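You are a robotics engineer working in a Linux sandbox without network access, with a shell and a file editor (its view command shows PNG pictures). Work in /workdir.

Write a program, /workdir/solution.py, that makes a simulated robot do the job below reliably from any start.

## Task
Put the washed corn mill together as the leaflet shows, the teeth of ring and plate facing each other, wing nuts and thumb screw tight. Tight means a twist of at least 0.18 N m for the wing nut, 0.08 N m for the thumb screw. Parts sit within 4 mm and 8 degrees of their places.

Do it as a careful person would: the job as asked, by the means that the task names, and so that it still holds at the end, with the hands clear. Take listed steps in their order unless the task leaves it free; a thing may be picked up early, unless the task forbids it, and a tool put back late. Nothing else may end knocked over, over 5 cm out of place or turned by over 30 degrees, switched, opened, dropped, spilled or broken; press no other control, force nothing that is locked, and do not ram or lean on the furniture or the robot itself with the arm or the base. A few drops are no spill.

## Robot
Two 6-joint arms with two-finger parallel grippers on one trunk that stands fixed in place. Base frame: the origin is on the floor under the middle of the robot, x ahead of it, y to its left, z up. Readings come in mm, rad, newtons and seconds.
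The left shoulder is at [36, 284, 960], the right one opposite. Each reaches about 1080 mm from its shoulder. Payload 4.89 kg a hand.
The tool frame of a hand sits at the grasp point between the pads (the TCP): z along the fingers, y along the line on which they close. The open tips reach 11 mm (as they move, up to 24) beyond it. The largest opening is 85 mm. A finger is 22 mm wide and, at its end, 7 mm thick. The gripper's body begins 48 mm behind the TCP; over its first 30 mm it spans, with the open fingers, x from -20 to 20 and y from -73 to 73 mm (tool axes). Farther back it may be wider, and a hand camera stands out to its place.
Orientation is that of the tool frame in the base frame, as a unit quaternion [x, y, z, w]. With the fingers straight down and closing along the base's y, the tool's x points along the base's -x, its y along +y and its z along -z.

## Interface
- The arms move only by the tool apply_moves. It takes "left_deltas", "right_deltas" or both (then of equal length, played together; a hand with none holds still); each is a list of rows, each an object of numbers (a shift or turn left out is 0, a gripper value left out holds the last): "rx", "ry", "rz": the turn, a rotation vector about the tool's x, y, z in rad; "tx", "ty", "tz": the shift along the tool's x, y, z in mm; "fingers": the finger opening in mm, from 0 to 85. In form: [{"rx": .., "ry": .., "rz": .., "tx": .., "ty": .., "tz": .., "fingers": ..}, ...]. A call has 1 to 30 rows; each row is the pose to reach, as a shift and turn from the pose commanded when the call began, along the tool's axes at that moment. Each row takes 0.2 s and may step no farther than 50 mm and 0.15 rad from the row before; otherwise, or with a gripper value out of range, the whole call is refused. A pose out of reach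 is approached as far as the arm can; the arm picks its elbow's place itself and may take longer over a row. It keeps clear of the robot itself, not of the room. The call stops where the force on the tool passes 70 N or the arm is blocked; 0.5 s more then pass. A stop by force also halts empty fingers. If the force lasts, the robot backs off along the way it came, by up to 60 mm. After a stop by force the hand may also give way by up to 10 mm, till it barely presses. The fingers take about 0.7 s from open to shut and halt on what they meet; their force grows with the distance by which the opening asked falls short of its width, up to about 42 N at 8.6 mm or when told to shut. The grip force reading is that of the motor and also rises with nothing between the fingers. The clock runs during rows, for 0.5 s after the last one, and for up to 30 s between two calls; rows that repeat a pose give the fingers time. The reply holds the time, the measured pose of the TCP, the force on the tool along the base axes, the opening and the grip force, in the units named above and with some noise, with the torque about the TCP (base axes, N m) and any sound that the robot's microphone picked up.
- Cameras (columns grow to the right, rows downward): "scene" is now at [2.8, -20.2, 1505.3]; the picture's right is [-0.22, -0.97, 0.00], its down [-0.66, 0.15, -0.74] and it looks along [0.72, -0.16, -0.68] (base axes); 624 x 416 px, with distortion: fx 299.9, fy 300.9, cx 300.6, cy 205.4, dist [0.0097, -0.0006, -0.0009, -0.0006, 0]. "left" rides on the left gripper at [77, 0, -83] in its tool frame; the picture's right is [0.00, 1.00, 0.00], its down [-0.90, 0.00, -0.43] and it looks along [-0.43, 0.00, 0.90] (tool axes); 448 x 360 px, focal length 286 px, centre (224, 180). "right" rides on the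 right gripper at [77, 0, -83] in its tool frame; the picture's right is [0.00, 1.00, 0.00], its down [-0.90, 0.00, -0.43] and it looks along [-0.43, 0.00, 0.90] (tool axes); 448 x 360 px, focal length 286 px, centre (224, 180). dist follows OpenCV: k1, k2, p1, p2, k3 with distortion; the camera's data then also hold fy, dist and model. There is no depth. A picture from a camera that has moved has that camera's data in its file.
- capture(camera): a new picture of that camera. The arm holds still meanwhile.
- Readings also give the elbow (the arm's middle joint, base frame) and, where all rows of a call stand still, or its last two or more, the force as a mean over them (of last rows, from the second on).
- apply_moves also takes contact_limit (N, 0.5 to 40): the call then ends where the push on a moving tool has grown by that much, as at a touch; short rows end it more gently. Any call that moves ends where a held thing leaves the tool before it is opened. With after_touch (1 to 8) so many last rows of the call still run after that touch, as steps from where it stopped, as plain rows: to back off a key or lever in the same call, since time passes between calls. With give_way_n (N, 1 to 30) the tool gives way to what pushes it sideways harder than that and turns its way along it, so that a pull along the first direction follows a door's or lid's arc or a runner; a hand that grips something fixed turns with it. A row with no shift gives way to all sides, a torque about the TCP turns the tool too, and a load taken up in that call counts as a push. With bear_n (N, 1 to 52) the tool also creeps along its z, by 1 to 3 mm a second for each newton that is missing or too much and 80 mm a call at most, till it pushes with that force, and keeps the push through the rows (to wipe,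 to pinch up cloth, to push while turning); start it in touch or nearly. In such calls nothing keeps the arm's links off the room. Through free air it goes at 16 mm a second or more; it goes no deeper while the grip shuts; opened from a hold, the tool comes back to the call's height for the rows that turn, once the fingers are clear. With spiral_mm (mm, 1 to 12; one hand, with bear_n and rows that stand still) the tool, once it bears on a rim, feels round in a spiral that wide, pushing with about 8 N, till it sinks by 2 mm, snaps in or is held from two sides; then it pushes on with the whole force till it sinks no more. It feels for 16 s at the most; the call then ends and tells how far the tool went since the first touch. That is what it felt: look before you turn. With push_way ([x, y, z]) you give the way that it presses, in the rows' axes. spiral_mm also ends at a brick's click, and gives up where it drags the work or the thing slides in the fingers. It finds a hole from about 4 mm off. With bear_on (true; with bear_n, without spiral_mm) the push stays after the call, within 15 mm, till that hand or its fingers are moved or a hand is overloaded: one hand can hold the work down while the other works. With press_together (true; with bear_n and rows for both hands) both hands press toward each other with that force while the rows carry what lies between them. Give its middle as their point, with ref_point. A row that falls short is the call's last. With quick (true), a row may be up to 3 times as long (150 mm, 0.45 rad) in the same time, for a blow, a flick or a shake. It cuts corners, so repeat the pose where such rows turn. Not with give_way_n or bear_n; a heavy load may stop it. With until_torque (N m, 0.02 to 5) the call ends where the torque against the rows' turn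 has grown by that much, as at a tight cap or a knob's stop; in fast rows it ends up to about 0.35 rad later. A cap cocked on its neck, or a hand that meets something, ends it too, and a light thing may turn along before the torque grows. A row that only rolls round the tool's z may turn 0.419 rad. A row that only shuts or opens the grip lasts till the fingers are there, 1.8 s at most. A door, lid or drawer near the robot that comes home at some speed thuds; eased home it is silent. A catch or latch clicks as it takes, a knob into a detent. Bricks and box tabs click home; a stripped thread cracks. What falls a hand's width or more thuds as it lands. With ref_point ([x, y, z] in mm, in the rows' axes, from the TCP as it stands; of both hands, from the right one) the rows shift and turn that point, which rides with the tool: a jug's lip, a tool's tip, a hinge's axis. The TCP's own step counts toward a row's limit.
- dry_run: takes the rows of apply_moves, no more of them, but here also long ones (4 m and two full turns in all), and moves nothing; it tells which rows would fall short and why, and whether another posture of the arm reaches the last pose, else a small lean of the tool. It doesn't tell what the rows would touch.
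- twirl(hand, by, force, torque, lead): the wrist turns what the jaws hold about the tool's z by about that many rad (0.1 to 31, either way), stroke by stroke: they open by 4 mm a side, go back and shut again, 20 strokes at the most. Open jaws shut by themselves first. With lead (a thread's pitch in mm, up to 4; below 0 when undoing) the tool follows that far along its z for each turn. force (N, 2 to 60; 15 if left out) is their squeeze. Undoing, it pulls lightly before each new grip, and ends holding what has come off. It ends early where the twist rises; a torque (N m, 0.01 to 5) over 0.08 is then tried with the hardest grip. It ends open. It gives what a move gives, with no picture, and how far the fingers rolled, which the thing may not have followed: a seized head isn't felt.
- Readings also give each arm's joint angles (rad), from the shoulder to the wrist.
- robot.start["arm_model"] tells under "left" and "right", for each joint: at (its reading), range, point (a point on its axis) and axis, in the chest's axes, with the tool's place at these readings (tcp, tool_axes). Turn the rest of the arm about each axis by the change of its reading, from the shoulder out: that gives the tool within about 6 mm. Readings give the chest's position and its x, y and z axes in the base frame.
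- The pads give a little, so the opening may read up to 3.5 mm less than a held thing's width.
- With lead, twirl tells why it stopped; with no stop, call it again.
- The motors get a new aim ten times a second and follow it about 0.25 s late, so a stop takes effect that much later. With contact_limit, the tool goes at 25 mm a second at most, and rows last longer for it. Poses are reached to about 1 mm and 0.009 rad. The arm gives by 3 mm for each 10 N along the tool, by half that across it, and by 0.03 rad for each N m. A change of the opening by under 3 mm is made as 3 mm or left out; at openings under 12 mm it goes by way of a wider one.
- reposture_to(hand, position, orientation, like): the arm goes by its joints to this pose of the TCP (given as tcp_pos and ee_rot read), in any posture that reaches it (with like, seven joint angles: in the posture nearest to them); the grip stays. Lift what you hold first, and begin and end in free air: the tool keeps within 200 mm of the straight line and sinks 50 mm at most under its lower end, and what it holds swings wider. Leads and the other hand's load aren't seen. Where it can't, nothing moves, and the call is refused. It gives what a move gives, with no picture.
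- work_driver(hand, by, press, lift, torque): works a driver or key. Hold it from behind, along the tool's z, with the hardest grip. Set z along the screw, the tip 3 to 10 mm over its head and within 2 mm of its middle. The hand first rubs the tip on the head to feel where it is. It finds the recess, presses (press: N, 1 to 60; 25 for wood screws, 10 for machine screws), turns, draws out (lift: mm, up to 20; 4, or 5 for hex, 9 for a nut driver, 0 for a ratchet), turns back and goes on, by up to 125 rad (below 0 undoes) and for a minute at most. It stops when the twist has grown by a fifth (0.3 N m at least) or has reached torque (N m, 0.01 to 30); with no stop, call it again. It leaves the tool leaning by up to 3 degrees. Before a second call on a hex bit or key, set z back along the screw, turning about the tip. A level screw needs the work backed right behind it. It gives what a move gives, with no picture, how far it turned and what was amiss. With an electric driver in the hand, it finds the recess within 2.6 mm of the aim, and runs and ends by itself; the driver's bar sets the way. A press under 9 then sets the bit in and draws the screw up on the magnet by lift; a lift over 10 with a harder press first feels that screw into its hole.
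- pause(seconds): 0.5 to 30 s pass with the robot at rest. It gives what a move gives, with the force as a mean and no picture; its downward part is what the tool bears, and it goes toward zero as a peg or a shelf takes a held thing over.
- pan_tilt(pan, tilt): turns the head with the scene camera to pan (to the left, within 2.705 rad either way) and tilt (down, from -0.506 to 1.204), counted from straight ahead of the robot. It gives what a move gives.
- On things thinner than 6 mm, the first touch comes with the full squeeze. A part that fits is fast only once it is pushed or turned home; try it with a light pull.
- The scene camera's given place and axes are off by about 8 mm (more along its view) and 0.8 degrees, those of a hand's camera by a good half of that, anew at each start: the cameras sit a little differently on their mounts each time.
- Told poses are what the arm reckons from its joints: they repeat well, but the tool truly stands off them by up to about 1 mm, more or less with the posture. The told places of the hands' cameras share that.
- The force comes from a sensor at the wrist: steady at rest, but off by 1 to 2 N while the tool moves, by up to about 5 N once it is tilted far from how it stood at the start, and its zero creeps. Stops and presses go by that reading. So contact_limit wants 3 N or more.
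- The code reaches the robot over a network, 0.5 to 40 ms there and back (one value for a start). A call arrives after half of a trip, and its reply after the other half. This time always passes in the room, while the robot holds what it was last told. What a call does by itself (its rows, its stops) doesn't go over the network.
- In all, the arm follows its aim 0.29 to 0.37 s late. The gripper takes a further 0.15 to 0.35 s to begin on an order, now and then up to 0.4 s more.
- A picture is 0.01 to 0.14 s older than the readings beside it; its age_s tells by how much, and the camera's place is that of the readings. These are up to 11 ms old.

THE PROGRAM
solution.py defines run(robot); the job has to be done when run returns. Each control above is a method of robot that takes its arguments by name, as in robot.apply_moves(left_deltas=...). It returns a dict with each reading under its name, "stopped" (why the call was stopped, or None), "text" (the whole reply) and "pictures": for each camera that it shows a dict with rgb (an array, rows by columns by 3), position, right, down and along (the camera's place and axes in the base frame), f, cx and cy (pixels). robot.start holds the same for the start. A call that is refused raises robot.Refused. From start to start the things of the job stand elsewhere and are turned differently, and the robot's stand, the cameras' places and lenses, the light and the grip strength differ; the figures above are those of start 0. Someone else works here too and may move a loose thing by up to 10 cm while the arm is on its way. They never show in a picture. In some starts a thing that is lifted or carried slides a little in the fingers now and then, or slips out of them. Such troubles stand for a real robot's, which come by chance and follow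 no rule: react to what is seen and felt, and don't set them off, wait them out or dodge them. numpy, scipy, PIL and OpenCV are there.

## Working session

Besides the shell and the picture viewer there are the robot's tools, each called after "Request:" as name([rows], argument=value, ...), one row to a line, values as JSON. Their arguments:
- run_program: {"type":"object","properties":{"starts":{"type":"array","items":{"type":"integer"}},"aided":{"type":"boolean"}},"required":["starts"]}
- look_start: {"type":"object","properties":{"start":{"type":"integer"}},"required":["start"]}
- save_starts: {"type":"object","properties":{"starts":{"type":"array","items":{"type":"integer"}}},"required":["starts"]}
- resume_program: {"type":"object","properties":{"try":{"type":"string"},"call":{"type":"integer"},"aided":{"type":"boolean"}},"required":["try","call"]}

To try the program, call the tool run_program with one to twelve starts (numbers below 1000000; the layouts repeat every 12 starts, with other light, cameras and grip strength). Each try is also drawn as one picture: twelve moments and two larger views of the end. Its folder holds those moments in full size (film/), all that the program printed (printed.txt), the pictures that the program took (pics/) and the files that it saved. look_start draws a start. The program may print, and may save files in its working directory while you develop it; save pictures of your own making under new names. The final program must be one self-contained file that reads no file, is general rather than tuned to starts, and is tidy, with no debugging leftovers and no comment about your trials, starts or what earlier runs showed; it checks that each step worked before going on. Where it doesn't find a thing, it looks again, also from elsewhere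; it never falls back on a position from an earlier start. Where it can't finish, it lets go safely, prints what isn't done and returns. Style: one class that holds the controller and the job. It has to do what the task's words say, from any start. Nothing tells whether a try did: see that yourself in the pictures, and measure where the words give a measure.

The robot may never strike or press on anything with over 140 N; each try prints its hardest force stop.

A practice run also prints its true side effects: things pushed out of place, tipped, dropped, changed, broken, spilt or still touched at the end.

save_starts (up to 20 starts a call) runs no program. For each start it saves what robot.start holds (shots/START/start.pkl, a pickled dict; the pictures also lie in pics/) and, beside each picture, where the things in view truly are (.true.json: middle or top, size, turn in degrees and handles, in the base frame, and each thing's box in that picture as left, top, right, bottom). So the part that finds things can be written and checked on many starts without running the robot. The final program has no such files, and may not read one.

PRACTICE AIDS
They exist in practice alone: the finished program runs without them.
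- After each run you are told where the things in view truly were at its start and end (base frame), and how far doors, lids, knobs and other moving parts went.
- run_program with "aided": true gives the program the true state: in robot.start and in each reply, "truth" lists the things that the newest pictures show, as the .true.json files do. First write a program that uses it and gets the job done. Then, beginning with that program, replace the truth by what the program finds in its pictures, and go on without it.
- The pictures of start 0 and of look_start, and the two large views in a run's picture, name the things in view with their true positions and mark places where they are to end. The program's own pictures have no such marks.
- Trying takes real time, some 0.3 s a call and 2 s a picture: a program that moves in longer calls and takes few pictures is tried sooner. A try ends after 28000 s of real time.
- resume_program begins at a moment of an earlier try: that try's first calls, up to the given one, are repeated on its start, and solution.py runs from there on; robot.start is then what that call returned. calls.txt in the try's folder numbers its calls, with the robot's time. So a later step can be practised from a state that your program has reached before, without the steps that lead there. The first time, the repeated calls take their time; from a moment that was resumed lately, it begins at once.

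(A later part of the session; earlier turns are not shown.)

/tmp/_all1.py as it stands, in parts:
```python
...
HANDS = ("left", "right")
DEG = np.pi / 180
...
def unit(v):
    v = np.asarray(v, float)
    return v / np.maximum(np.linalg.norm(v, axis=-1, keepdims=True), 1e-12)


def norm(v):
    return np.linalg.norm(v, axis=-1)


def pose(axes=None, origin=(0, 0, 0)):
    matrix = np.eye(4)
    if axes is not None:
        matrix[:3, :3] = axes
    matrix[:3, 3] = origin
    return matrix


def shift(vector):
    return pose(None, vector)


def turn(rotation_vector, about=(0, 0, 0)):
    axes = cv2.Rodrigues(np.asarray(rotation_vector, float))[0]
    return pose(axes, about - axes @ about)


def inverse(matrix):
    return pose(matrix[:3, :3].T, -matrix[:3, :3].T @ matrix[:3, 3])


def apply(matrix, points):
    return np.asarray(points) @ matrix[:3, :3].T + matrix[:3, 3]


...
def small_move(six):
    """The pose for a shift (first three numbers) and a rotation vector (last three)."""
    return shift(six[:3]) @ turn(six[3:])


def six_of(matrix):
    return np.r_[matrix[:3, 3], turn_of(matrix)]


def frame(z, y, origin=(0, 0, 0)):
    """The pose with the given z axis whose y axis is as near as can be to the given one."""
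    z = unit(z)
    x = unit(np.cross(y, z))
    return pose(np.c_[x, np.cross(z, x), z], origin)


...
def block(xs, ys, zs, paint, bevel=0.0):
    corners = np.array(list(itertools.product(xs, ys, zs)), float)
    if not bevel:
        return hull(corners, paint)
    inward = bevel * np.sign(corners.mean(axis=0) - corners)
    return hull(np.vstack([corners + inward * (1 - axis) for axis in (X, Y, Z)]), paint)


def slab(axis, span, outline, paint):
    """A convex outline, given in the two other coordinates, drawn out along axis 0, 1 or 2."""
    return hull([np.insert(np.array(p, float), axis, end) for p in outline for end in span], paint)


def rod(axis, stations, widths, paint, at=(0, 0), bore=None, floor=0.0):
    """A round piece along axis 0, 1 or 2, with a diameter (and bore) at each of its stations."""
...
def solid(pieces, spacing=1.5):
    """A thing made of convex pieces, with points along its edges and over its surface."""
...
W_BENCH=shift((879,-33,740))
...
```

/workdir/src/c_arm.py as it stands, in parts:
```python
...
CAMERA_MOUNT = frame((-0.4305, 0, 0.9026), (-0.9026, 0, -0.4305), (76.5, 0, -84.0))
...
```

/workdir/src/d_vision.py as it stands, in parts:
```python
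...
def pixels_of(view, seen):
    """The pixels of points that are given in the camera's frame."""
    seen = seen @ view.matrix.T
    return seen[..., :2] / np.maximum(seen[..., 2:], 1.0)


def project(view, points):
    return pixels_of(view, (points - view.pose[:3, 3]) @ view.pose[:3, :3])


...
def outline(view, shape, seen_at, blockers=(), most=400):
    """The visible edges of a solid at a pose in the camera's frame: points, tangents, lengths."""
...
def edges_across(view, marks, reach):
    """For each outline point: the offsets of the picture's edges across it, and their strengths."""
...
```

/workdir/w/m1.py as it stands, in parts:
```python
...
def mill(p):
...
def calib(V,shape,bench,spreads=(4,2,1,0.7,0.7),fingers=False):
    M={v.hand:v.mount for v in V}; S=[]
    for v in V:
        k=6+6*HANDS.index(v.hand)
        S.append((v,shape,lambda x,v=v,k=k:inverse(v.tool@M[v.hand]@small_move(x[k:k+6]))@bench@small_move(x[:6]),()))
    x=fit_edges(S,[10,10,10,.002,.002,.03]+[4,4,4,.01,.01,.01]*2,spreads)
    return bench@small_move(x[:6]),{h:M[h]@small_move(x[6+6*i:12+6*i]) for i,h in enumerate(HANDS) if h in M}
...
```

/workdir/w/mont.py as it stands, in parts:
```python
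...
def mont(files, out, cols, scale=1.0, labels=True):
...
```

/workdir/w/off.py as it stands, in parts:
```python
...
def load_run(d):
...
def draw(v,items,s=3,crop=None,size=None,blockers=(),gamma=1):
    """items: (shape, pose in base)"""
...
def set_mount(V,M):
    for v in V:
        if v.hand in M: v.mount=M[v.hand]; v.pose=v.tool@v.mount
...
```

```bash
cd /workdir && cat w/dev.py w/t1.py w/off.py w/m1.py w/view.py w/mont.py
```

```text
# ================= development harness (not part of the final program)
import pickle, time, traceback
np.set_printoptions(precision=2,suppress=True,linewidth=160)
W_BENCH=shift((879,-33,740))
def true_world(robot):
    t=[t for t in robot.start['truth'] if t['name']=='crank'][0]
    R=turn(Z*(t['yaw']+90)*DEG); return shift(np.array(t['centre'])-apply(R,[925,-359,830]))@R
class Tap:
    def __init__(s,r): s.r=r; s.start=r.start; s.Refused=r.Refused; s.n=0; s.log=[]; s.state=r.start; s.tag=''; s.truth=r.start.get('truth')
    def __getattr__(s,name):
        def call(**kw):
            out=getattr(s.r,name)(**kw); s.n+=1
            if out.get('truth'): s.truth=out['truth']
            if name=='capture':
                s.log.append(dict(n=s.n,cam=kw['camera'],tag=s.tag,truth=out.get('truth'),data={k:v for k,v in out['pictures'][kw['camera']].items() if k!='rgb'},state={k:v for k,v in s.state.items() if k not in('pictures','text','truth')}))
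            elif 'clock' in out: s.state=out
            if out.get('stopped') or any(w in out['text'] for w in('out of reach','leant','sound','heard')):
                print(f'[{s.n}]',name,'|'.join(l for l in out['text'].split('\n') if not l.startswith(('left_','right_','chest','head','clock','left joints','right joints','stops so','hardest'))))
            return out
        return call
def run(robot):
    tap=Tap(robot); m=MillAssembler(tap); Wd=true_world(robot); m.bench=Wd@W_BENCH
    P=[apply(Wd,skin(solid([block((815,945),(-155,55),(740,752),0),block((818,940),(-135,40),(850,886),0),block((848,910),(-135,-25),(740,931),0),block((900,950),(-400,-290),(740,900),0),block((636,714),(-392,240),(740,755),0)],3)))]
    T={}
    for t in robot.start['truth']:
        T[t['name']]=np.array(t['centre']); sz=np.array(t['size'])/2
        if 30<t['tilt']<150: sz[:2]=sz.max()
        P.append(apply(shift(np.r_[t['centre'][:2],0])@turn(Z*t['yaw']*DEG),skin(solid([block((-sz[0],sz[0]),(-sz[1],sz[1]),t['foot_top_z'],0)],3))))
    m.cloud=cKDTree(np.vstack(P))
    def shot(h,name,p,az,lean,dist):
        tap.tag=name; t=time.time()
        c,q=m.viewpoint(h,p,direction(az*DEG,lean*DEG),dist)
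        if q is None or not m.travel(h,q): print('no view',h,name,az,lean); return
        m.picture(h)
    try:
        m.travel('right',FOLDED)
        for az,lean in((180,80),(110,60),(150,25),(200,50)):
            shot('left','mill',apply(Wd,[879,-30,880]),az,lean,200)
        for name,dist in (('feed auger',190),):
            for az,lean in((0,5),(180,75),(120,55)):
                shot('left',name,T[name],az,lean,dist)
        m.travel('left',FOLDED)
        for az,lean in((180,80),(260,70),(220,25),(160,50)):
            shot('right','mill',apply(Wd,[879,-80,880]),az,lean,200)
        for name,dist in (('wing nut',140),('thumb screw',140),('nylon spacer',140)):
            for az,lean in((0,5),(180,75),(130,55),(240,55)):
                shot('right',name,T[name],az,lean,dist)
        shot('right','hopper',T['hopper'],180,85,180)
        shot('right','grinding plate',T['grinding plate'],200,72,200)
    except Exception: traceback.print_exc()
    pickle.dump(tap.log,open('log.pkl','wb'))
import sys, glob, json, pickle, os, time
sys.path.insert(0,'/workdir/w')
src=''.join(open(f).read() for f in sorted(glob.glob('/workdir/src/*.py')))+open('/workdir/w/dev.py').read()
open(f'/tmp/_all{os.getpid()%4}.py','w').write(src)
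exec(compile(src,f'/tmp/_all{os.getpid()%4}.py','exec'))
from mont import mont
from view import grid
def load_run(d):
    d=glob.glob(f'/workdir/runs/{d}*')[0]
    log=pickle.load(open(d+'/log.pkl','rb'))
    F=[f for f in sorted(glob.glob(d+'/pics/*.png'),key=lambda f:int(os.path.basename(f).split('_')[0])) if '/000_' not in f]
    F=F[len(F)-len(log):]
    V=[]
    for e,f in zip(log,F):
        bgr=cv2.imread(f); v=make_view(dict(e['data'],rgb=bgr[...,::-1])); v.bgr=bgr; v.tag=e['tag']; v.e=e; v.file=f; v.n=e['n']
        if e['cam']!='scene':
            v.hand=e['cam']; v.opening=e['state'][v.hand+'_gripper_width']; v.tool=v.told@inverse(CAMERA_MOUNT)
            v.mount=e['mount'][v.hand] if e.get('mount') is not None else CAMERA_MOUNT; v.pose=v.tool@v.mount
        V.append(v)
    return V

def draw(v,items,s=3,crop=None,size=None,blockers=(),gamma=1):
    """items: (shape, pose in base)"""
    ms=[outline(v,sh,inverse(v.pose)@T,blockers,most=900) for sh,T in items]
    px=np.vstack([m.pixels for m in ms])
    H,W=v.bgr.shape[:2]
    if crop is None:
        if len(ms[0].pixels)==0: return np.zeros((10,10,3),np.uint8)
        lo=np.maximum(ms[0].pixels.min(0)-12,0).astype(int); hi=np.minimum(ms[0].pixels.max(0)+12,(W,H)).astype(int)
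    else: lo=np.array(crop[:2]);hi=np.array(crop[2:])
    if size: s=min(size[0]/(hi[0]-lo[0]),size[1]/(hi[1]-lo[1]))
    im=cv2.resize((255*(v.bgr[lo[1]:hi[1],lo[0]:hi[0]]/255.)**gamma).astype(np.uint8),None,fx=s,fy=s,interpolation=cv2.INTER_CUBIC)
    for p in (px-lo+0.5)*s-0.5: cv2.circle(im,tuple((p*16).astype(int)),12,(0,255,0),-1,cv2.LINE_AA,4)
    return im
def set_mount(V,M):
    for v in V:
        if v.hand in M: v.mount=M[v.hand]; v.pose=v.tool@v.mount
def tune(build,P,pairs,steps=(1,0.5,0.25),keys=None,spread=0.8):
    """pairs: list of (view, pose in camera, blockers)"""
    def sc(P):
        sh=build(P); a=b=0
        for v,T,bl in pairs:
            m=outline(v,sh,T,bl,most=5000); a+=edge_support(v,m,spread)@m.lengths; b+=m.lengths.sum()
        return a/b
    best=sc(P)
    for st in steps:
        for k in keys or P:
            for sg in(1,-1):
                ok=False
                for _ in range(4):
                    Q=dict(P); Q[k]+=sg*st; s=sc(Q)
                    if s>best: best=s; P=Q; ok=True
                    else: break
                if ok: break
    return P,best
exec(open('/workdir/w/off.py').read())
def mill(p):
    p=SimpleNamespace(**p); h=p.h
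    ps=[rod(1,(p.b0,p.f0),p.bd,'steel',(0,h),bore=p.bore),rod(1,(p.f0,0),p.fd,'steel',(0,h),bore=p.bore),rod(1,(0,p.s1),p.sd,'steel',(0,h),bore=p.mouth),
     rod(1,(p.r0,p.b0),p.rd,'steel',(0,h),bore=p.rb),rod(2,(h+12,h+p.t1),p.td,'steel',(0,p.ty),bore=p.tb),
     block((-p.bw,p.bw),(p.by0,p.by1),(0,p.bt),'pine'),block((-p.fw,p.fw),(p.fy0,p.fy1),(p.bt,p.ft),'steel',1),
     block((-p.cw,p.cw),(p.cy0,p.cy1),(p.ft,h-20),'steel',1),rod(2,(p.bt,p.ch),p.cd,'pine',(0,p.cy),bore=p.cb)]
    for s in(1,-1):
        ps+=[block(sorted((s*p.ai,s*p.ao)),(p.xy0+3,p.a1),(h+p.az0,h+p.az1),'steel',1),block(sorted((s*20,s*p.ao)),(p.xy0,p.xy1),(h+p.az0,h+p.xz1),'steel',1),
             rod(2,(h+p.az1,h+p.st),p.std,'steel',(s*p.sx,p.sy))]
    return solid(ps,2)
P=dict(h=150,b0=-85,f0=-6,bd=44,bore=33,fd=58,s1=7,sd=38,mouth=34,r0=-100,rd=26,rb=15,t1=39,td=39,ty=-44,tb=30,bw=65,by0=-119,by1=86,bt=11,fw=38,fy0=-100,fy1=-30,ft=20,cw=9,cy0=-60,cy1=-30,ch=15,cd=60,cy=20,cb=54,ai=43,ao=61,xy0=-16,xy1=-3,a1=70,az0=-34,az1=-25,xz1=-8,st=-4,std=6,sx=52,sy=59)
def calib(V,shape,bench,spreads=(4,2,1,0.7,0.7),fingers=False):
    M={v.hand:v.mount for v in V}; S=[]
    for v in V:
        k=6+6*HANDS.index(v.hand)
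        S.append((v,shape,lambda x,v=v,k=k:inverse(v.tool@M[v.hand]@small_move(x[k:k+6]))@bench@small_move(x[:6]),()))
    x=fit_edges(S,[10,10,10,.002,.002,.03]+[4,4,4,.01,.01,.01]*2,spreads)
    return bench@small_move(x[:6]),{h:M[h]@small_move(x[6+6*i:12+6*i]) for i,h in enumerate(HANDS) if h in M}
if __name__=='__main__':
    V=load_run('008'); A=[v for v in V if v.tag=='mill']
    t=time.time(); B,M=calib(A,mill(P),W_BENCH); set_mount(V,M); print(time.time()-t,six_of(B),[six_of(inverse(CAMERA_MOUNT)@m)*[1,1,1,57,57,57] for m in M.values()])
    mont([draw(v,[(mill(P),B)],size=(520,480)) for v in [A[i] for i in(0,1,2,7,8,10)]],'w/a.png',3)
import cv2, numpy as np
def grid(im,s=2,x0=0,y0=0,x1=None,y1=None,step=50,gamma=1.0):
    if isinstance(im,str): im=cv2.imread(im)
    x1=x1 or im.shape[1]; y1=y1 or im.shape[0]
    im=(255*(im[y0:y1,x0:x1]/255.)**gamma).astype(np.uint8)
    im=cv2.resize(im,None,fx=s,fy=s,interpolation=cv2.INTER_CUBIC)
    for x in range(-(-x0//step)*step,x1,step):
        for y in range(-(-y0//step)*step,y1,step):
            cv2.drawMarker(im,(int((x-x0)*s),int((y-y0)*s)),(0,255,0),0,5)
        cv2.putText(im,str(x),(int((x-x0)*s),10),0,0.35,(0,255,255))
    for y in range(-(-y0//step)*step,y1,step): cv2.putText(im,str(y),(0,int((y-y0)*s)),0,0.35,(0,255,255))
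    return im
import sys, cv2, numpy as np
def mont(files, out, cols, scale=1.0, labels=True):
    ims=[]
    for f in files:
        im=cv2.imread(f) if isinstance(f,str) else f
        if scale!=1: im=cv2.resize(im,None,fx=scale,fy=scale,interpolation=cv2.INTER_CUBIC)
        if labels and isinstance(f,str): cv2.putText(im,f[-28:],(3,12),0,0.4,(0,255,255),1)
        ims.append(im)
    h=max(i.shape[0] for i in ims); w=max(i.shape[1] for i in ims)
    rows=(len(ims)+cols-1)//cols
    M=np.zeros((rows*h,cols*w,3),np.uint8)
    for k,i in enumerate(ims):
        r,c=divmod(k,cols); M[r*h:r*h+i.shape[0],c*w:c*w+i.shape[1]]=i
    cv2.imwrite(out,M)
if __name__=='__main__':
    mont(sys.argv[4:],sys.argv[1],int(sys.argv[2]),float(sys.argv[3]))
```

View /workdir/start0/pics/000_scene.png

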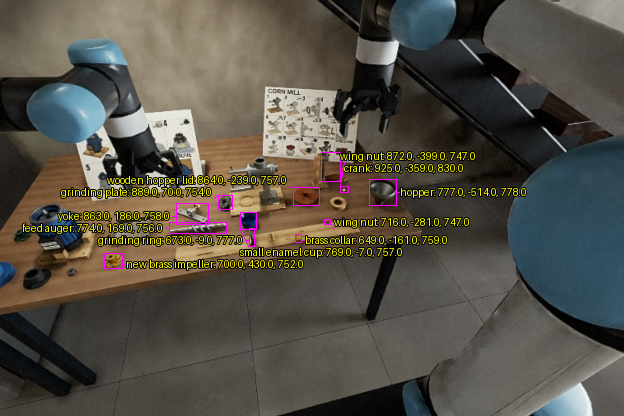

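View /workdir/w/a.png

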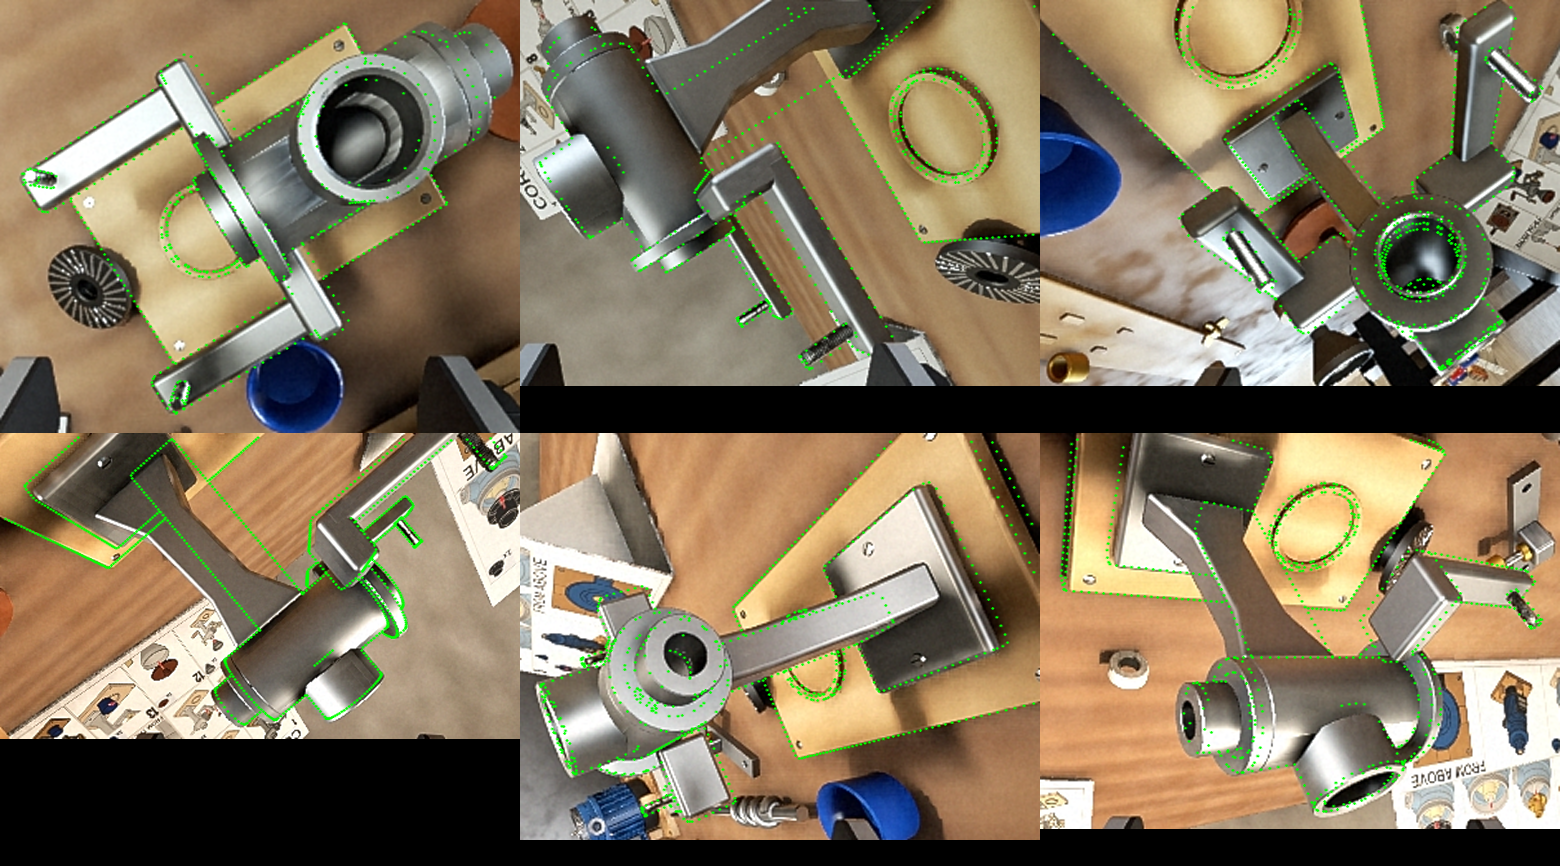

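```bash
cd /workdir && cat > w/m2.py <<'EOF'
__name__='x'
exec(open('/workdir/w/m1.py').read())
def ortho(v,T,plane_axis,val,ur,vr,s=4):
    # resample picture on a plane of frame T
    u=np.arange(ur[0],ur[1],1/s); w=np.arange(vr[1],vr[0],-1/s)
    U,Wv=np.meshgrid(u,w); pts=np.insert(np.stack([U,Wv],-1),plane_axis,val,axis=-1)
    px=project(v,apply(T,pts)); im=cv2.remap(v.bgr,px.astype(np.float32),None,cv2.INTER_CUBIC)
    st=10 if s>=4 else 20
    for a in range(int(np.ceil(ur[0]/st))*st,int(ur[1]),st):
        cv2.putText(im,str(a),(int((a-ur[0])*s)-8,10),0,0.35,(0,255,255))
        for b in range(int(np.ceil(vr[0]/st))*st,int(vr[1]),st):
            cv2.drawMarker(im,(int((a-ur[0])*s),int((vr[1]-b)*s)),(0,255,0),0,3)
    for b in range(int(np.ceil(vr[0]/st))*st,int(vr[1]),st): cv2.putText(im,str(b),(0,int((vr[1]-b)*s)+3),0,0.35,(0,255,255))
    return im
V9=load_run('009'); A9=[v for v in V9 if v.tag=='mill']
B9,M=calib(A9,mill(P),W_BENCH); set_mount(V9,M); print(six_of(B9))
mont([ortho(A9[i],B9,0,-9,(-120,50),(0,200)) for i in (0,4)],'w/a.png',2)
EOF
python w/m2.py; python - <<'EOF'
s=open('/workdir/w/m2.py').read()
a=s.index('def ortho'); b=s.index('V9=load_run')
open('/workdir/w/off.py','a').write(s[a:b])
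EOF
```

```text
[881.3  -29.19 740.12   0.    -0.    -0.01]
```

View /workdir/w/a.png

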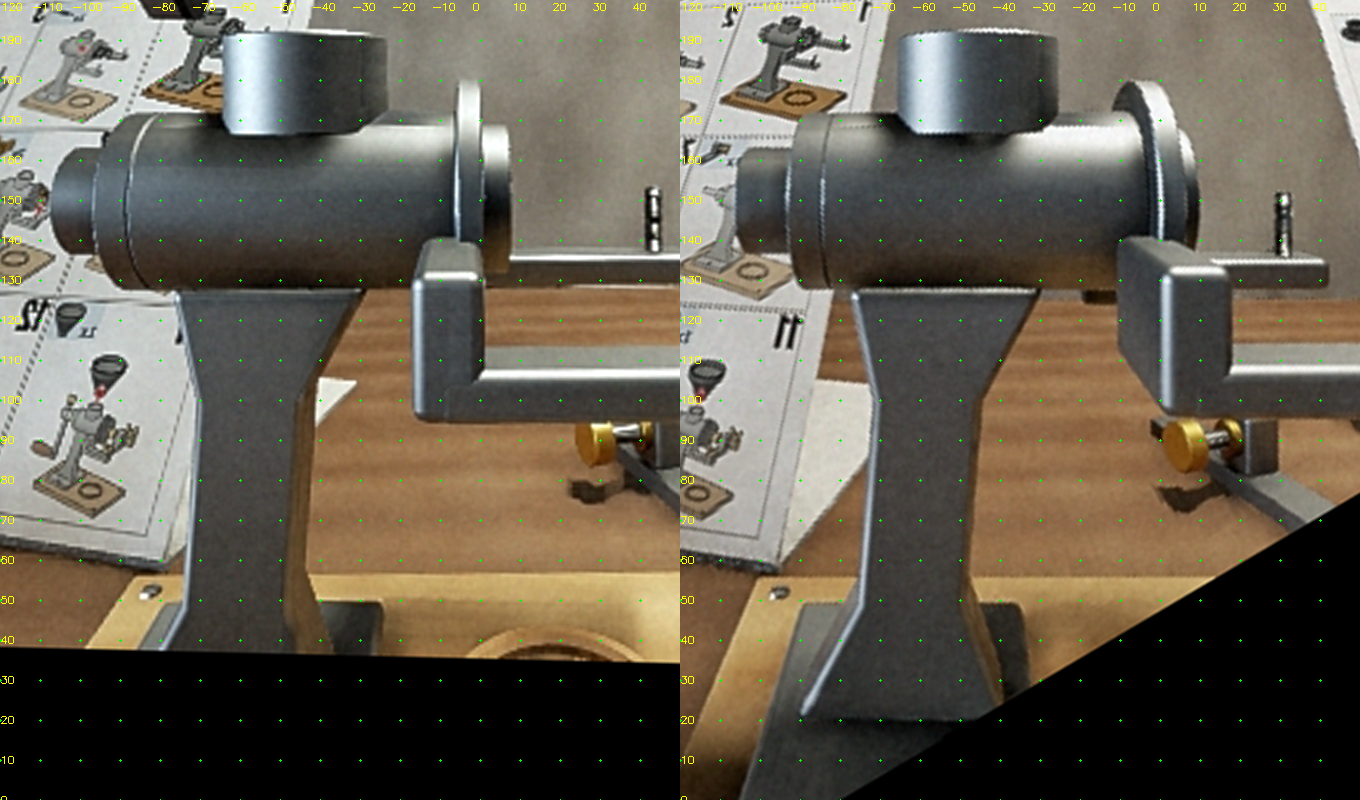

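```bash
cd /workdir && cat >> w/off.py <<'EOF'
def bundle(build,P,groups,spreads=(2,1.5,1,0.7,0.7),keys=None,pd=2.0,mounts=False,verbose=True):
    """groups: list of dict(views,T,doubt(6),blockers). Fits dims P, poses and optionally mounts."""
    keys=list(P) if keys is None else keys; P=dict(P); P0=dict(P); nk=len(keys); n=nk+18*len(groups)
    for sp in spreads:
        sh=build(P); D=[]
        for k in keys:
            s2=build({**P,k:P[k]+0.002}); d,i=cKDTree(s2.points).query(sh.points); D.append(np.where((d<0.02)[:,None],s2.points[i]-sh.points,0)/0.002)
        D=np.array(D); tree=cKDTree(sh.points); rows=[]
        for gi,g in enumerate(groups):
            for v in g['views']:
                C=inverse(v.pose)@g['T']; m=outline(v,sh,C,g.get('blockers',()),most=3000)
                if len(m.points)<5: continue
                idx=tree.query(m.points)[1]; J=np.zeros((len(idx),n))
                f=lambda pts:np.einsum('ij,ij->i',pixels_of(v,pts)-m.pixels,m.normals)/1e-4
                for k in range(nk): J[:,k]=f(apply(C,m.points+1e-4*D[k][idx]))
                for k in range(6):
                    e=small_move(1e-4*np.eye(6)[k]); J[:,nk+18*gi+k]=f(apply(C@e,m.points))
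                    if mounts: J[:,nk+18*gi+6+6*HANDS.index(v.hand)+k]=f(apply(inverse(e)@C,m.points))
                rows.append((J,m.lengths,*edges_across(v,m,2.5*sp+1)))
        J,L,O,S=map(np.concatenate,zip(*rows))
        prior=np.r_[np.full(nk,pd),np.concatenate([list(g.get('doubt',[5,5,5,.05,.05,.05]))+[3,3,3,.01,.01,.01]*2 for g in groups])]
        x=np.zeros(n)
        for _ in range(10):
            miss=O-(J@x)[:,None]; od=S**2*np.exp(-.5*(miss/sp)**2); od*=(L/(od.sum(1)+.1)/(8*sp**2))[:,None]
            H=J.T*od.sum(1)@J+np.diag(1/prior**2); x=np.linalg.solve(H,J.T@(od*O).sum(1))
        sc=((S*np.exp(-.5*(miss/.8)**2)).max(1)@L)/L.sum()
        for k,dx in zip(keys,x): P[k]+=dx
        for gi,g in enumerate(groups):
            y=x[nk+18*gi:]; g['T']=g['T']@small_move(y[:6])
            if mounts:
                M={v.hand:v.mount@small_move(y[6+6*HANDS.index(v.hand):][:6]) for v in g['views']}; set_mount(g['views'],M); g['M']=M
    sd=np.sqrt(np.diag(np.linalg.inv(H)))
    if verbose: print('score %.3f'%sc,', '.join(f'{k}={P[k]:.1f}'+('' if s<0.15 else f'(±{s:.1f})') for k,s in zip(keys,sd)))
    return P
EOF
cat > w/m2.py <<'EOF'
__name__='x'
exec(open('/workdir/w/m1.py').read())
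def mill(p):
    p=SimpleNamespace(**p); h=p.h
    ps=[rod(1,(p.b0,p.f0),p.bd,'steel',(0,h),bore=p.bore),rod(1,(p.e0,p.b0),p.bd,'steel',(0,h),bore=p.rb),rod(1,(p.f0,0),p.fd,'steel',(0,h),bore=p.bore),rod(1,(0,p.s1),p.sd,'steel',(0,h),bore=p.mouth),
     rod(1,(p.r0,p.e0),p.rd,'steel',(0,h),bore=p.rb),rod(2,(h+12,h+p.t1),p.td,'steel',(0,p.ty),bore=p.tb),
     block((-p.bw,p.bw),(p.by0,p.by1),(0,p.bt),'pine'),block((-p.fw,p.fw),(p.fy0,p.fy1),(p.bt-1,p.ft),'steel',1),
     rod(2,(p.bt,p.ch),p.cd,'pine',(0,p.cy),bore=p.cb)]
    lv=[(p.u0,p.v0,p.ft),(p.u1,p.v1,p.z1),(p.u2,p.v2,p.z2),(p.u3,p.v3,p.z3)]
    for a,b in zip(lv,lv[1:]): ps.append(slab(0,(-p.cw,p.cw),[(a[0],a[2]),(a[1],a[2]),(b[0],b[2]),(b[1],b[2])],'steel'))
    for s in(1,-1):
        ps+=[block(sorted((s*p.ai,s*p.ao)),(p.xy0+3,p.a1),(h+p.az0,h+p.az1),'steel',1),block(sorted((s*p.xi,s*p.ao)),(p.xy0,p.xy1),(h+p.az0,h+p.xz1),'steel',1),
             rod(2,(h+p.az1,h+p.st),p.std,'steel',(s*p.sx,p.sy))]
    return solid(ps,2)
P.update(b0=-86,e0=-94,r0=-106,fy0=-96,fy1=-32,fw=36,xi=19,xy0=-18,u0=-90,v0=-40,u1=-74,v1=-49,z1=48,u2=-71,v2=-45,z2=100,u3=-77,v3=-31,z3=128,cw=8,ao=59)
del P['cy0'],P['cy1']
G=[]
for r in('008','009'):
    V=load_run(r); A=[v for v in V if v.tag=='mill']
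    B,M=calib(A,mill(P),W_BENCH); set_mount(V,M); G.append(dict(views=A,T=B,doubt=[10,10,10,.0005,.0005,.03]))
t=time.time()
P=bundle(mill,P,G,spreads=(3,2,1.5,1,0.7,0.7),mounts=True); print(time.time()-t)
for g in G: print(six_of(g['T'])*[1,1,1,57,57,57],[six_of(inverse(CAMERA_MOUNT)@m)*[1,1,1,57,57,57] for m in g['M'].values()])
pickle.dump({r:(g['M'],g['T']) for r,g in zip(('008','009'),G)},open('w/cal.pkl','wb'))
mont([draw(G[a]['views'][i],[(mill(P),G[a]['T'])],size=(470,430)) for a,i in ((0,0),(0,2),(0,8),(1,0),(1,1),(1,5))],'w/a.png',3)
EOF
python w/m2.py
```

```text
score 0.605 h=149.6(±0.2), b0=-90.1, f0=-5.9, bd=45.8, bore=36.7, fd=61.7, s1=7.1, sd=36.7, mouth=36.3, r0=-105.1, rd=27.6, rb=14.7, t1=41.4, td=42.0, ty=-45.1, tb=30.4, bw=64.9, by0=-119.7, by1=85.7, bt=10.2(±0.2), fw=37.9, fy0=-98.1, fy1=-30.8, ft=20.0(±0.2), cw=9.1, ch=8.5(±2.0), cd=59.0, cy=21.4, cb=59.0, ai=44.1, ao=60.4, xy0=-13.4, xy1=-0.7, a1=70.0, az0=-33.7, az1=-24.4, xz1=-6.5, st=-3.3, std=5.3, sx=52.2, sy=58.6, e0=-90.2, xi=22.1, u0=-89.6, v0=-38.4, u1=-73.7, v1=-48.4, z1=48.5(±0.3), u2=-70.1, v2=-44.4, z2=100.0(±0.3), u3=-76.3(±0.2), v3=-28.5(±0.2), z3=128.2(±0.2)
13.672693252563477
[879.77 -30.91 740.77  -0.17   0.02  -0.01] [array([-1.23,  0.63, -1.04,  0.03, -0.45,  0.09]), array([ -2.09,  -1.04, -10.11,   0.37,   0.39,  -0.47])]
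[880.32 -30.12 740.6   -0.2   -0.11   0.1 ] [array([-2.53, -0.07,  2.63,  0.2 ,  0.61, -0.01]), array([-1.62, -2.74,  3.08,  0.16, -0.01,  0.53])]
```

View /workdir/w/a.png

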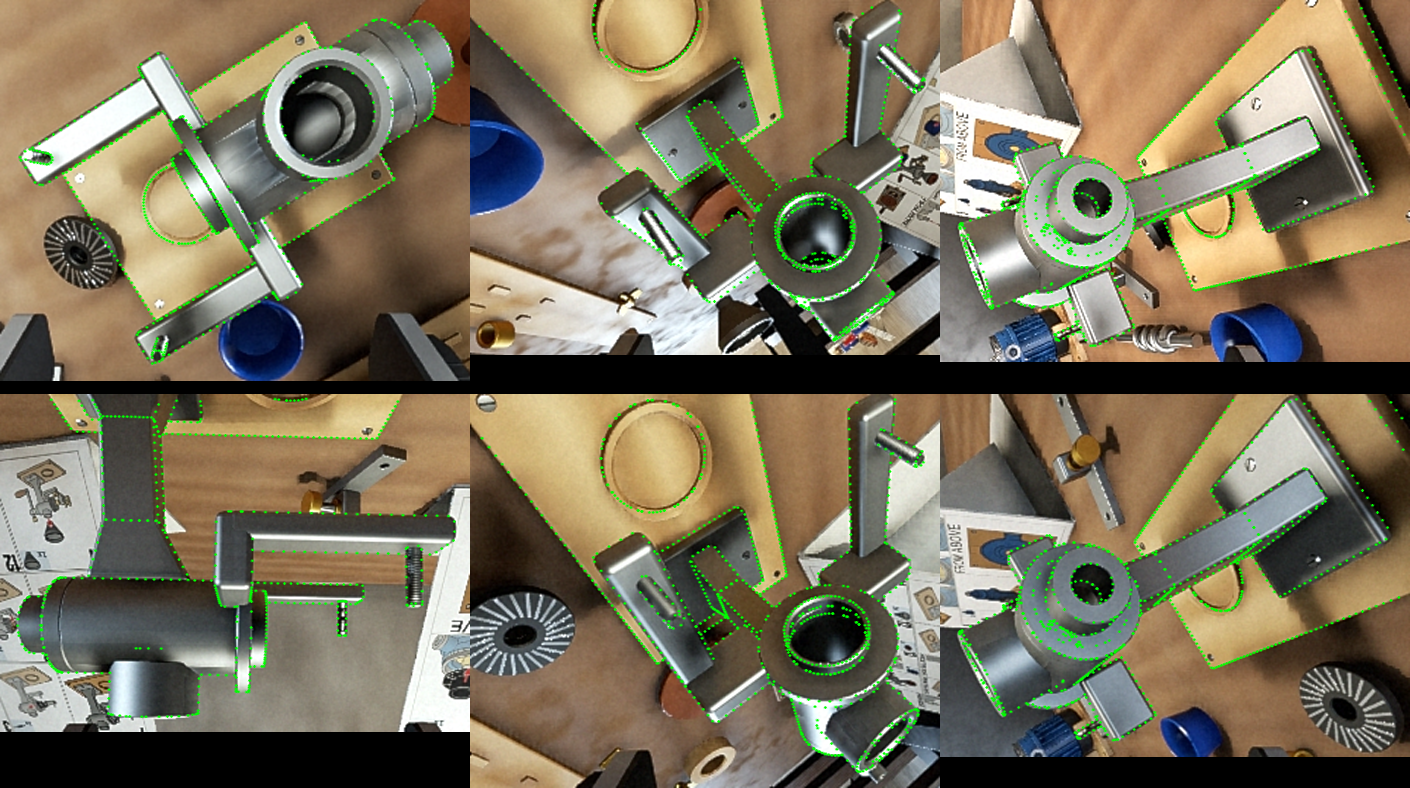

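```bash
cd /workdir && cat >> w/off.py <<'EOF'
def cal_run(r):
    V=load_run(r); M,B=pickle.load(open('/workdir/w/cal.pkl','rb'))[r]; set_mount(V,M); return V,B
def face_on(v,p,half,s,up=Z,gamma=0.8):
    z=unit(v.pose[:3,3]-p); T=frame(z,up if abs(z@up)<0.95 else X,p)
    im=ortho(v,T,2,0,(-half,half),(-half,half),s); return (255*(im/255.)**gamma).astype(np.uint8)
def truth_of(v,name,near=None):
    c=[t for t in v.e['truth'] if t['name']==name]
    return min(c,key=lambda t:norm(np.array(t['centre'])-v.pose[:3,3]))
EOF
cat > w/m3.py <<'EOF'
exec(open('/workdir/w/off.py').read())
V,B=cal_run('008'); U,B9=cal_run('009')
ims=[ortho(V[27],B,1,7,(-35,35),(115,185),6),ortho(U[1],B9,1,7,(-35,35),(115,185),6),ortho(V[25],B,2,191,(-35,35),(-80,-10),6),
ortho(U[8],B9,1,-105,(-35,35),(115,185),6),ortho(U[1],B9,2,14,(-35,35),(-14,56),6),ortho(V[26],B,2,14,(-35,35),(-14,56),6)]
mont(ims,'w/a.png',3)
EOF
python w/m3.py
```

```text
(no output)
```

View /workdir/w/a.png

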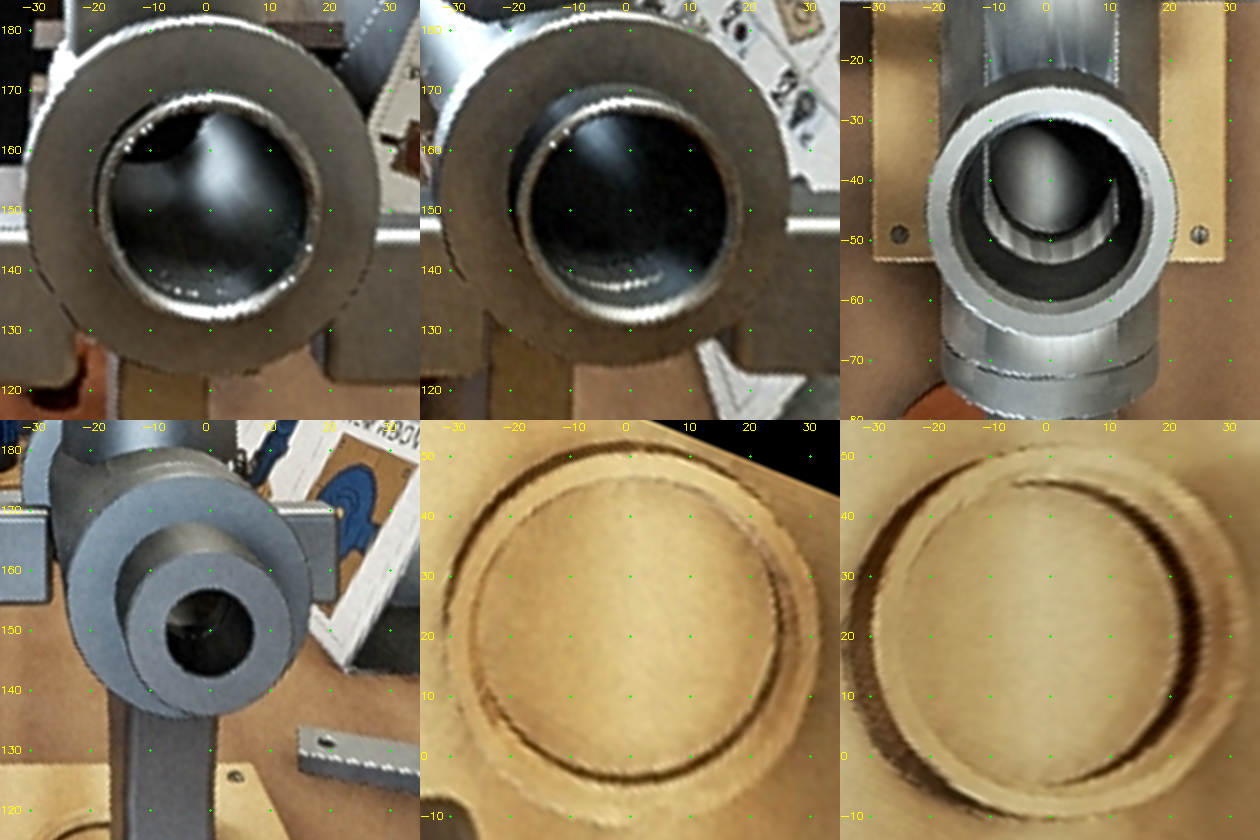

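```bash
cd /workdir && cat > w/m3.py <<'EOF'
exec(open('/workdir/w/off.py').read())
V,B=cal_run('008'); U,B9=cal_run('009')
for i,v in enumerate(V+U):
    try: t=truth_of(v,v.tag); print(i if i<len(V) else i-len(V),v.hand,t, (v.pose[:3,3]-t['centre']).round())
    except Exception as e: pass
t=truth_of(U[4],'feed auger'); T=shift(t['centre'])@turn(Z*t['yaw']*DEG)
t2=truth_of(V[6],'feed auger'); T2=shift(t2['centre'])@turn(Z*t2['yaw']*DEG)
ims=[ortho(U[4],T,2,0,(-110,110),(-28,28),6),ortho(U[5],T,1,0,(-110,110),(-28,28),6),ortho(V[6],T2,2,0,(-110,110),(-28,28),6)]
mont(ims,'w/a.png',1)
EOF
python w/m3.py | awk '{print}' | cut -c1-250 | awk -F"'name'" '!s[substr($2,1,40)]++'
```

```text
6 left {'name': 'feed auger', 'centre': [774.0, 169.0, 756.0], 'size': [188.0, 31.0, 32.0], 'yaw': 88.0, 'tilt': 157, 'foot_top_z': [735.0, 776.0]} [ 15.   1. 170.]
10 left {'name': 'yoke', 'centre': [863.0, 186.0, 758.0], 'size': [53.0, 128.0, 37.0], 'yaw': 142.0, 'tilt': 0, 'foot_top_z': [740.0, 777.0]} [ 14.   3. 150.]
13 left {'name': 'grinding plate', 'centre': [889.0, 70.0, 754.0], 'size': [18.0, 58.0, 58.0], 'yaw': 106.0, 'tilt': 85, 'foot_top_z': [730.0, 778.0]} [ -5.  35. 147.]
15 left {'name': 'small enamel cup', 'centre': [769.0, -7.0, 757.0], 'size': [60.0, 57.0, 35.0], 'yaw': -33.0, 'tilt': 0, 'foot_top_z': [740.0, 775.0]} [ 15.   1. 161.]
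17 left {'name': 'grinding ring', 'centre': [673.0, -9.0, 777.0], 'size': [7.0, 58.0, 58.0], 'yaw': -90.0, 'tilt': 3, 'foot_top_z': [746.0, 808.0]} [ 12.   2. 160.]
21 left {'name': 'brass collar', 'centre': [649.0, -161.0, 759.0], 'size': [16.0, 21.0, 22.0], 'yaw': -79.0, 'tilt': 0, 'foot_top_z': [748.0, 770.0]} [ 12.   1. 139.]
37 right {'name': 'wooden hopper lid', 'centre': [864.0, -239.0, 757.0], 'size': [100.0, 98.0, 35.0], 'yaw': 17.0, 'tilt': 0, 'foot_top_z': [740.0, 775.0]} [ 15.   1. 177.]
41 right {'name': 'hopper', 'centre': [777.0, -514.0, 778.0], 'size': [96.0, 96.0, 76.0], 'yaw': -175.0, 'tilt': 0, 'foot_top_z': [740.0, 816.0]} [ 21.  -2. 209.]
45 right {'name': 'crank', 'centre': [925.0, -359.0, 830.0], 'size': [78.0, 26.0, 137.0], 'yaw': -90.0, 'tilt': 0, 'foot_top_z': [761.0, 898.0]} [-12. -27. 197.]
4 left {'name': 'feed auger', 'centre': [676.0, 135.0, 764.0], 'size': [188.0, 31.0, 32.0], 'yaw': -90.0, 'tilt': 3, 'foot_top_z': [747.0, 780.0]} [ 14.   1. 187.]
11 right {'name': 'wing nut', 'centre': [674.0, -231.0, 755.0], 'size': [34.0, 15.0, 21.0], 'yaw': -86.0, 'tilt': 90, 'foot_top_z': [748.0, 763.0]} [  9.   2. 136.]
15 right {'name': 'thumb screw', 'centre': [735.0, -242.0, 746.0], 'size': [24.0, 13.0, 29.0], 'yaw': -166.0, 'tilt': 104, 'foot_top_z': [736.0, 755.0]} [ 19.   8. 135.]
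19 right {'name': 'nylon spacer', 'centre': [681.0, -313.0, 761.0], 'size': [12.0, 26.0, 27.0], 'yaw': -66.0, 'tilt': 18, 'foot_top_z': [744.0, 778.0]} [ 11.   2. 135.]
23 right {'name': 'hopper', 'centre': [716.0, -456.0, 778.0], 'size': [96.0, 96.0, 76.0], 'yaw': -3.0, 'tilt': 0, 'foot_top_z': [740.0, 816.0]} [-176.   -4.   20.]
24 right {'name': 'grinding plate', 'centre': [766.0, -55.0, 749.0], 'size': [18.0, 58.0, 58.0], 'yaw': -7.0, 'tilt': 90, 'foot_top_z': [740.0, 758.0]} [-177.  -65.   56.]
```

View /workdir/w/a.png

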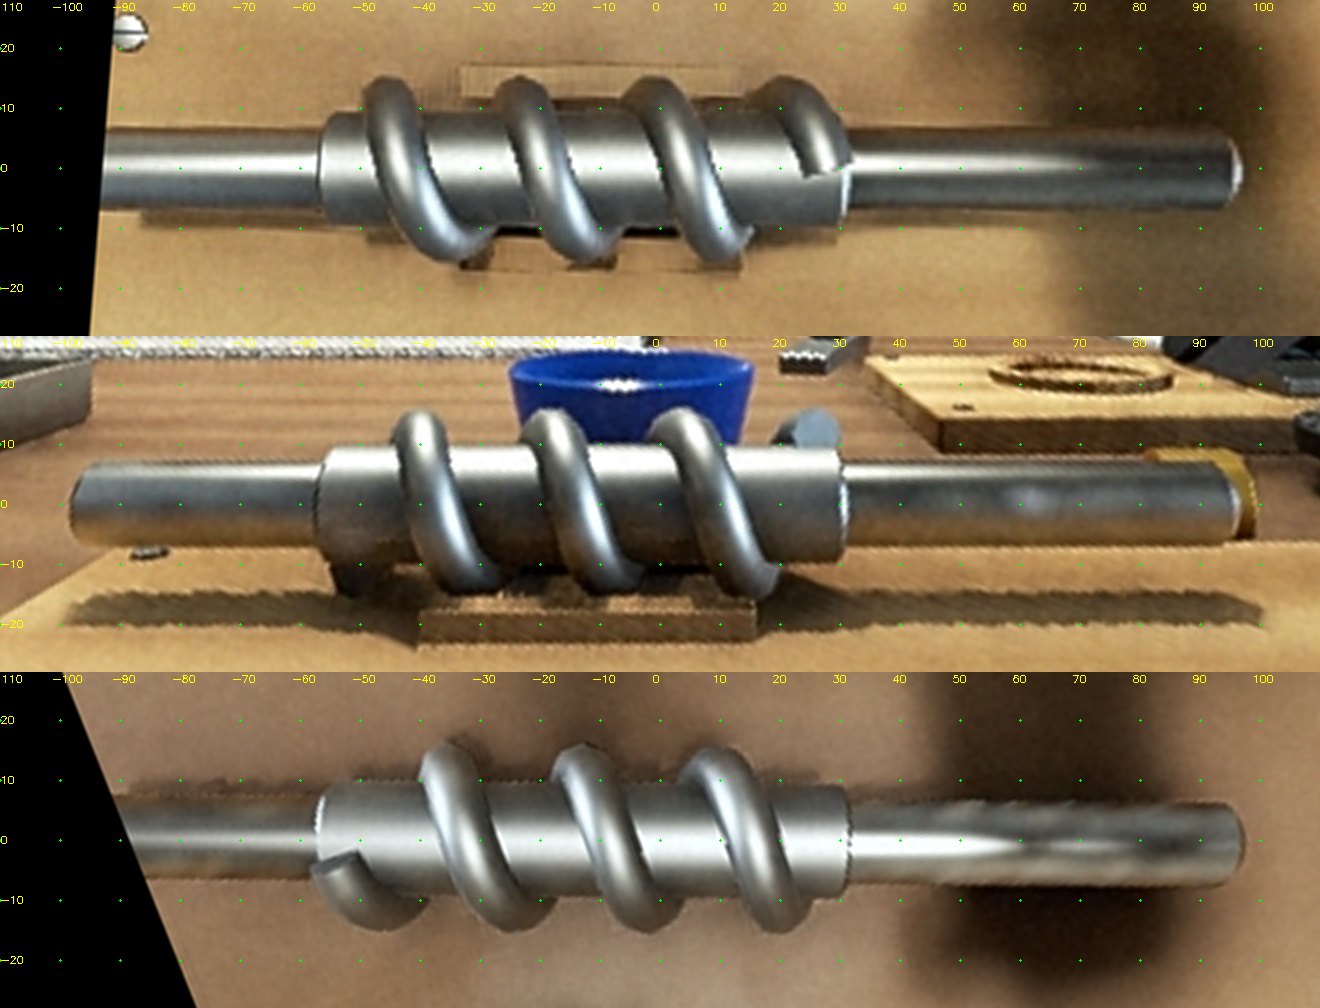

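```bash
cd /workdir && cat > w/m3.py <<'EOF'
exec(open('/workdir/w/off.py').read())
V,B=cal_run('008'); U,B9=cal_run('009')
def TT(v): 
    t=truth_of(v,v.tag); return shift(t['centre'])@turn(Z*t['yaw']*DEG)
T=TT(V[10])@turn(-Z*90*DEG)
for i in (10,11,12): print(apply(inverse(T),V[i].pose[:3,3]))
ims=[ortho(V[10],T,2,8,(-70,70),(-40,40),5),ortho(V[10],T,2,-12,(-70,70),(-40,40),5),face_on(V[11],T[:3,3],70,5)[150:550],face_on(V[12],T[:3,3],70,5)[150:550]]
mont(ims,'w/a.png',2)
T=shift((925,-359,830))
for i in (45,46,47,48): print(apply(inverse(T),V[i].pose[:3,3]))
ims=[face_on(V[i],T[:3,3],95,3.4) for i in (45,46,47,48)]
mont(ims,'w/b.png',2)
EOF
python w/m3.py
```

```text
[ 10.82  -9.06 149.89]
[-78.48  94.92  87.85]
[79.4  95.09 87.3 ]
[-11.57 -26.9  197.36]
[-188.85   -1.05   64.8 ]
[-81.38 139.93 116.14]
[ -48.72 -147.88  122.95]
```

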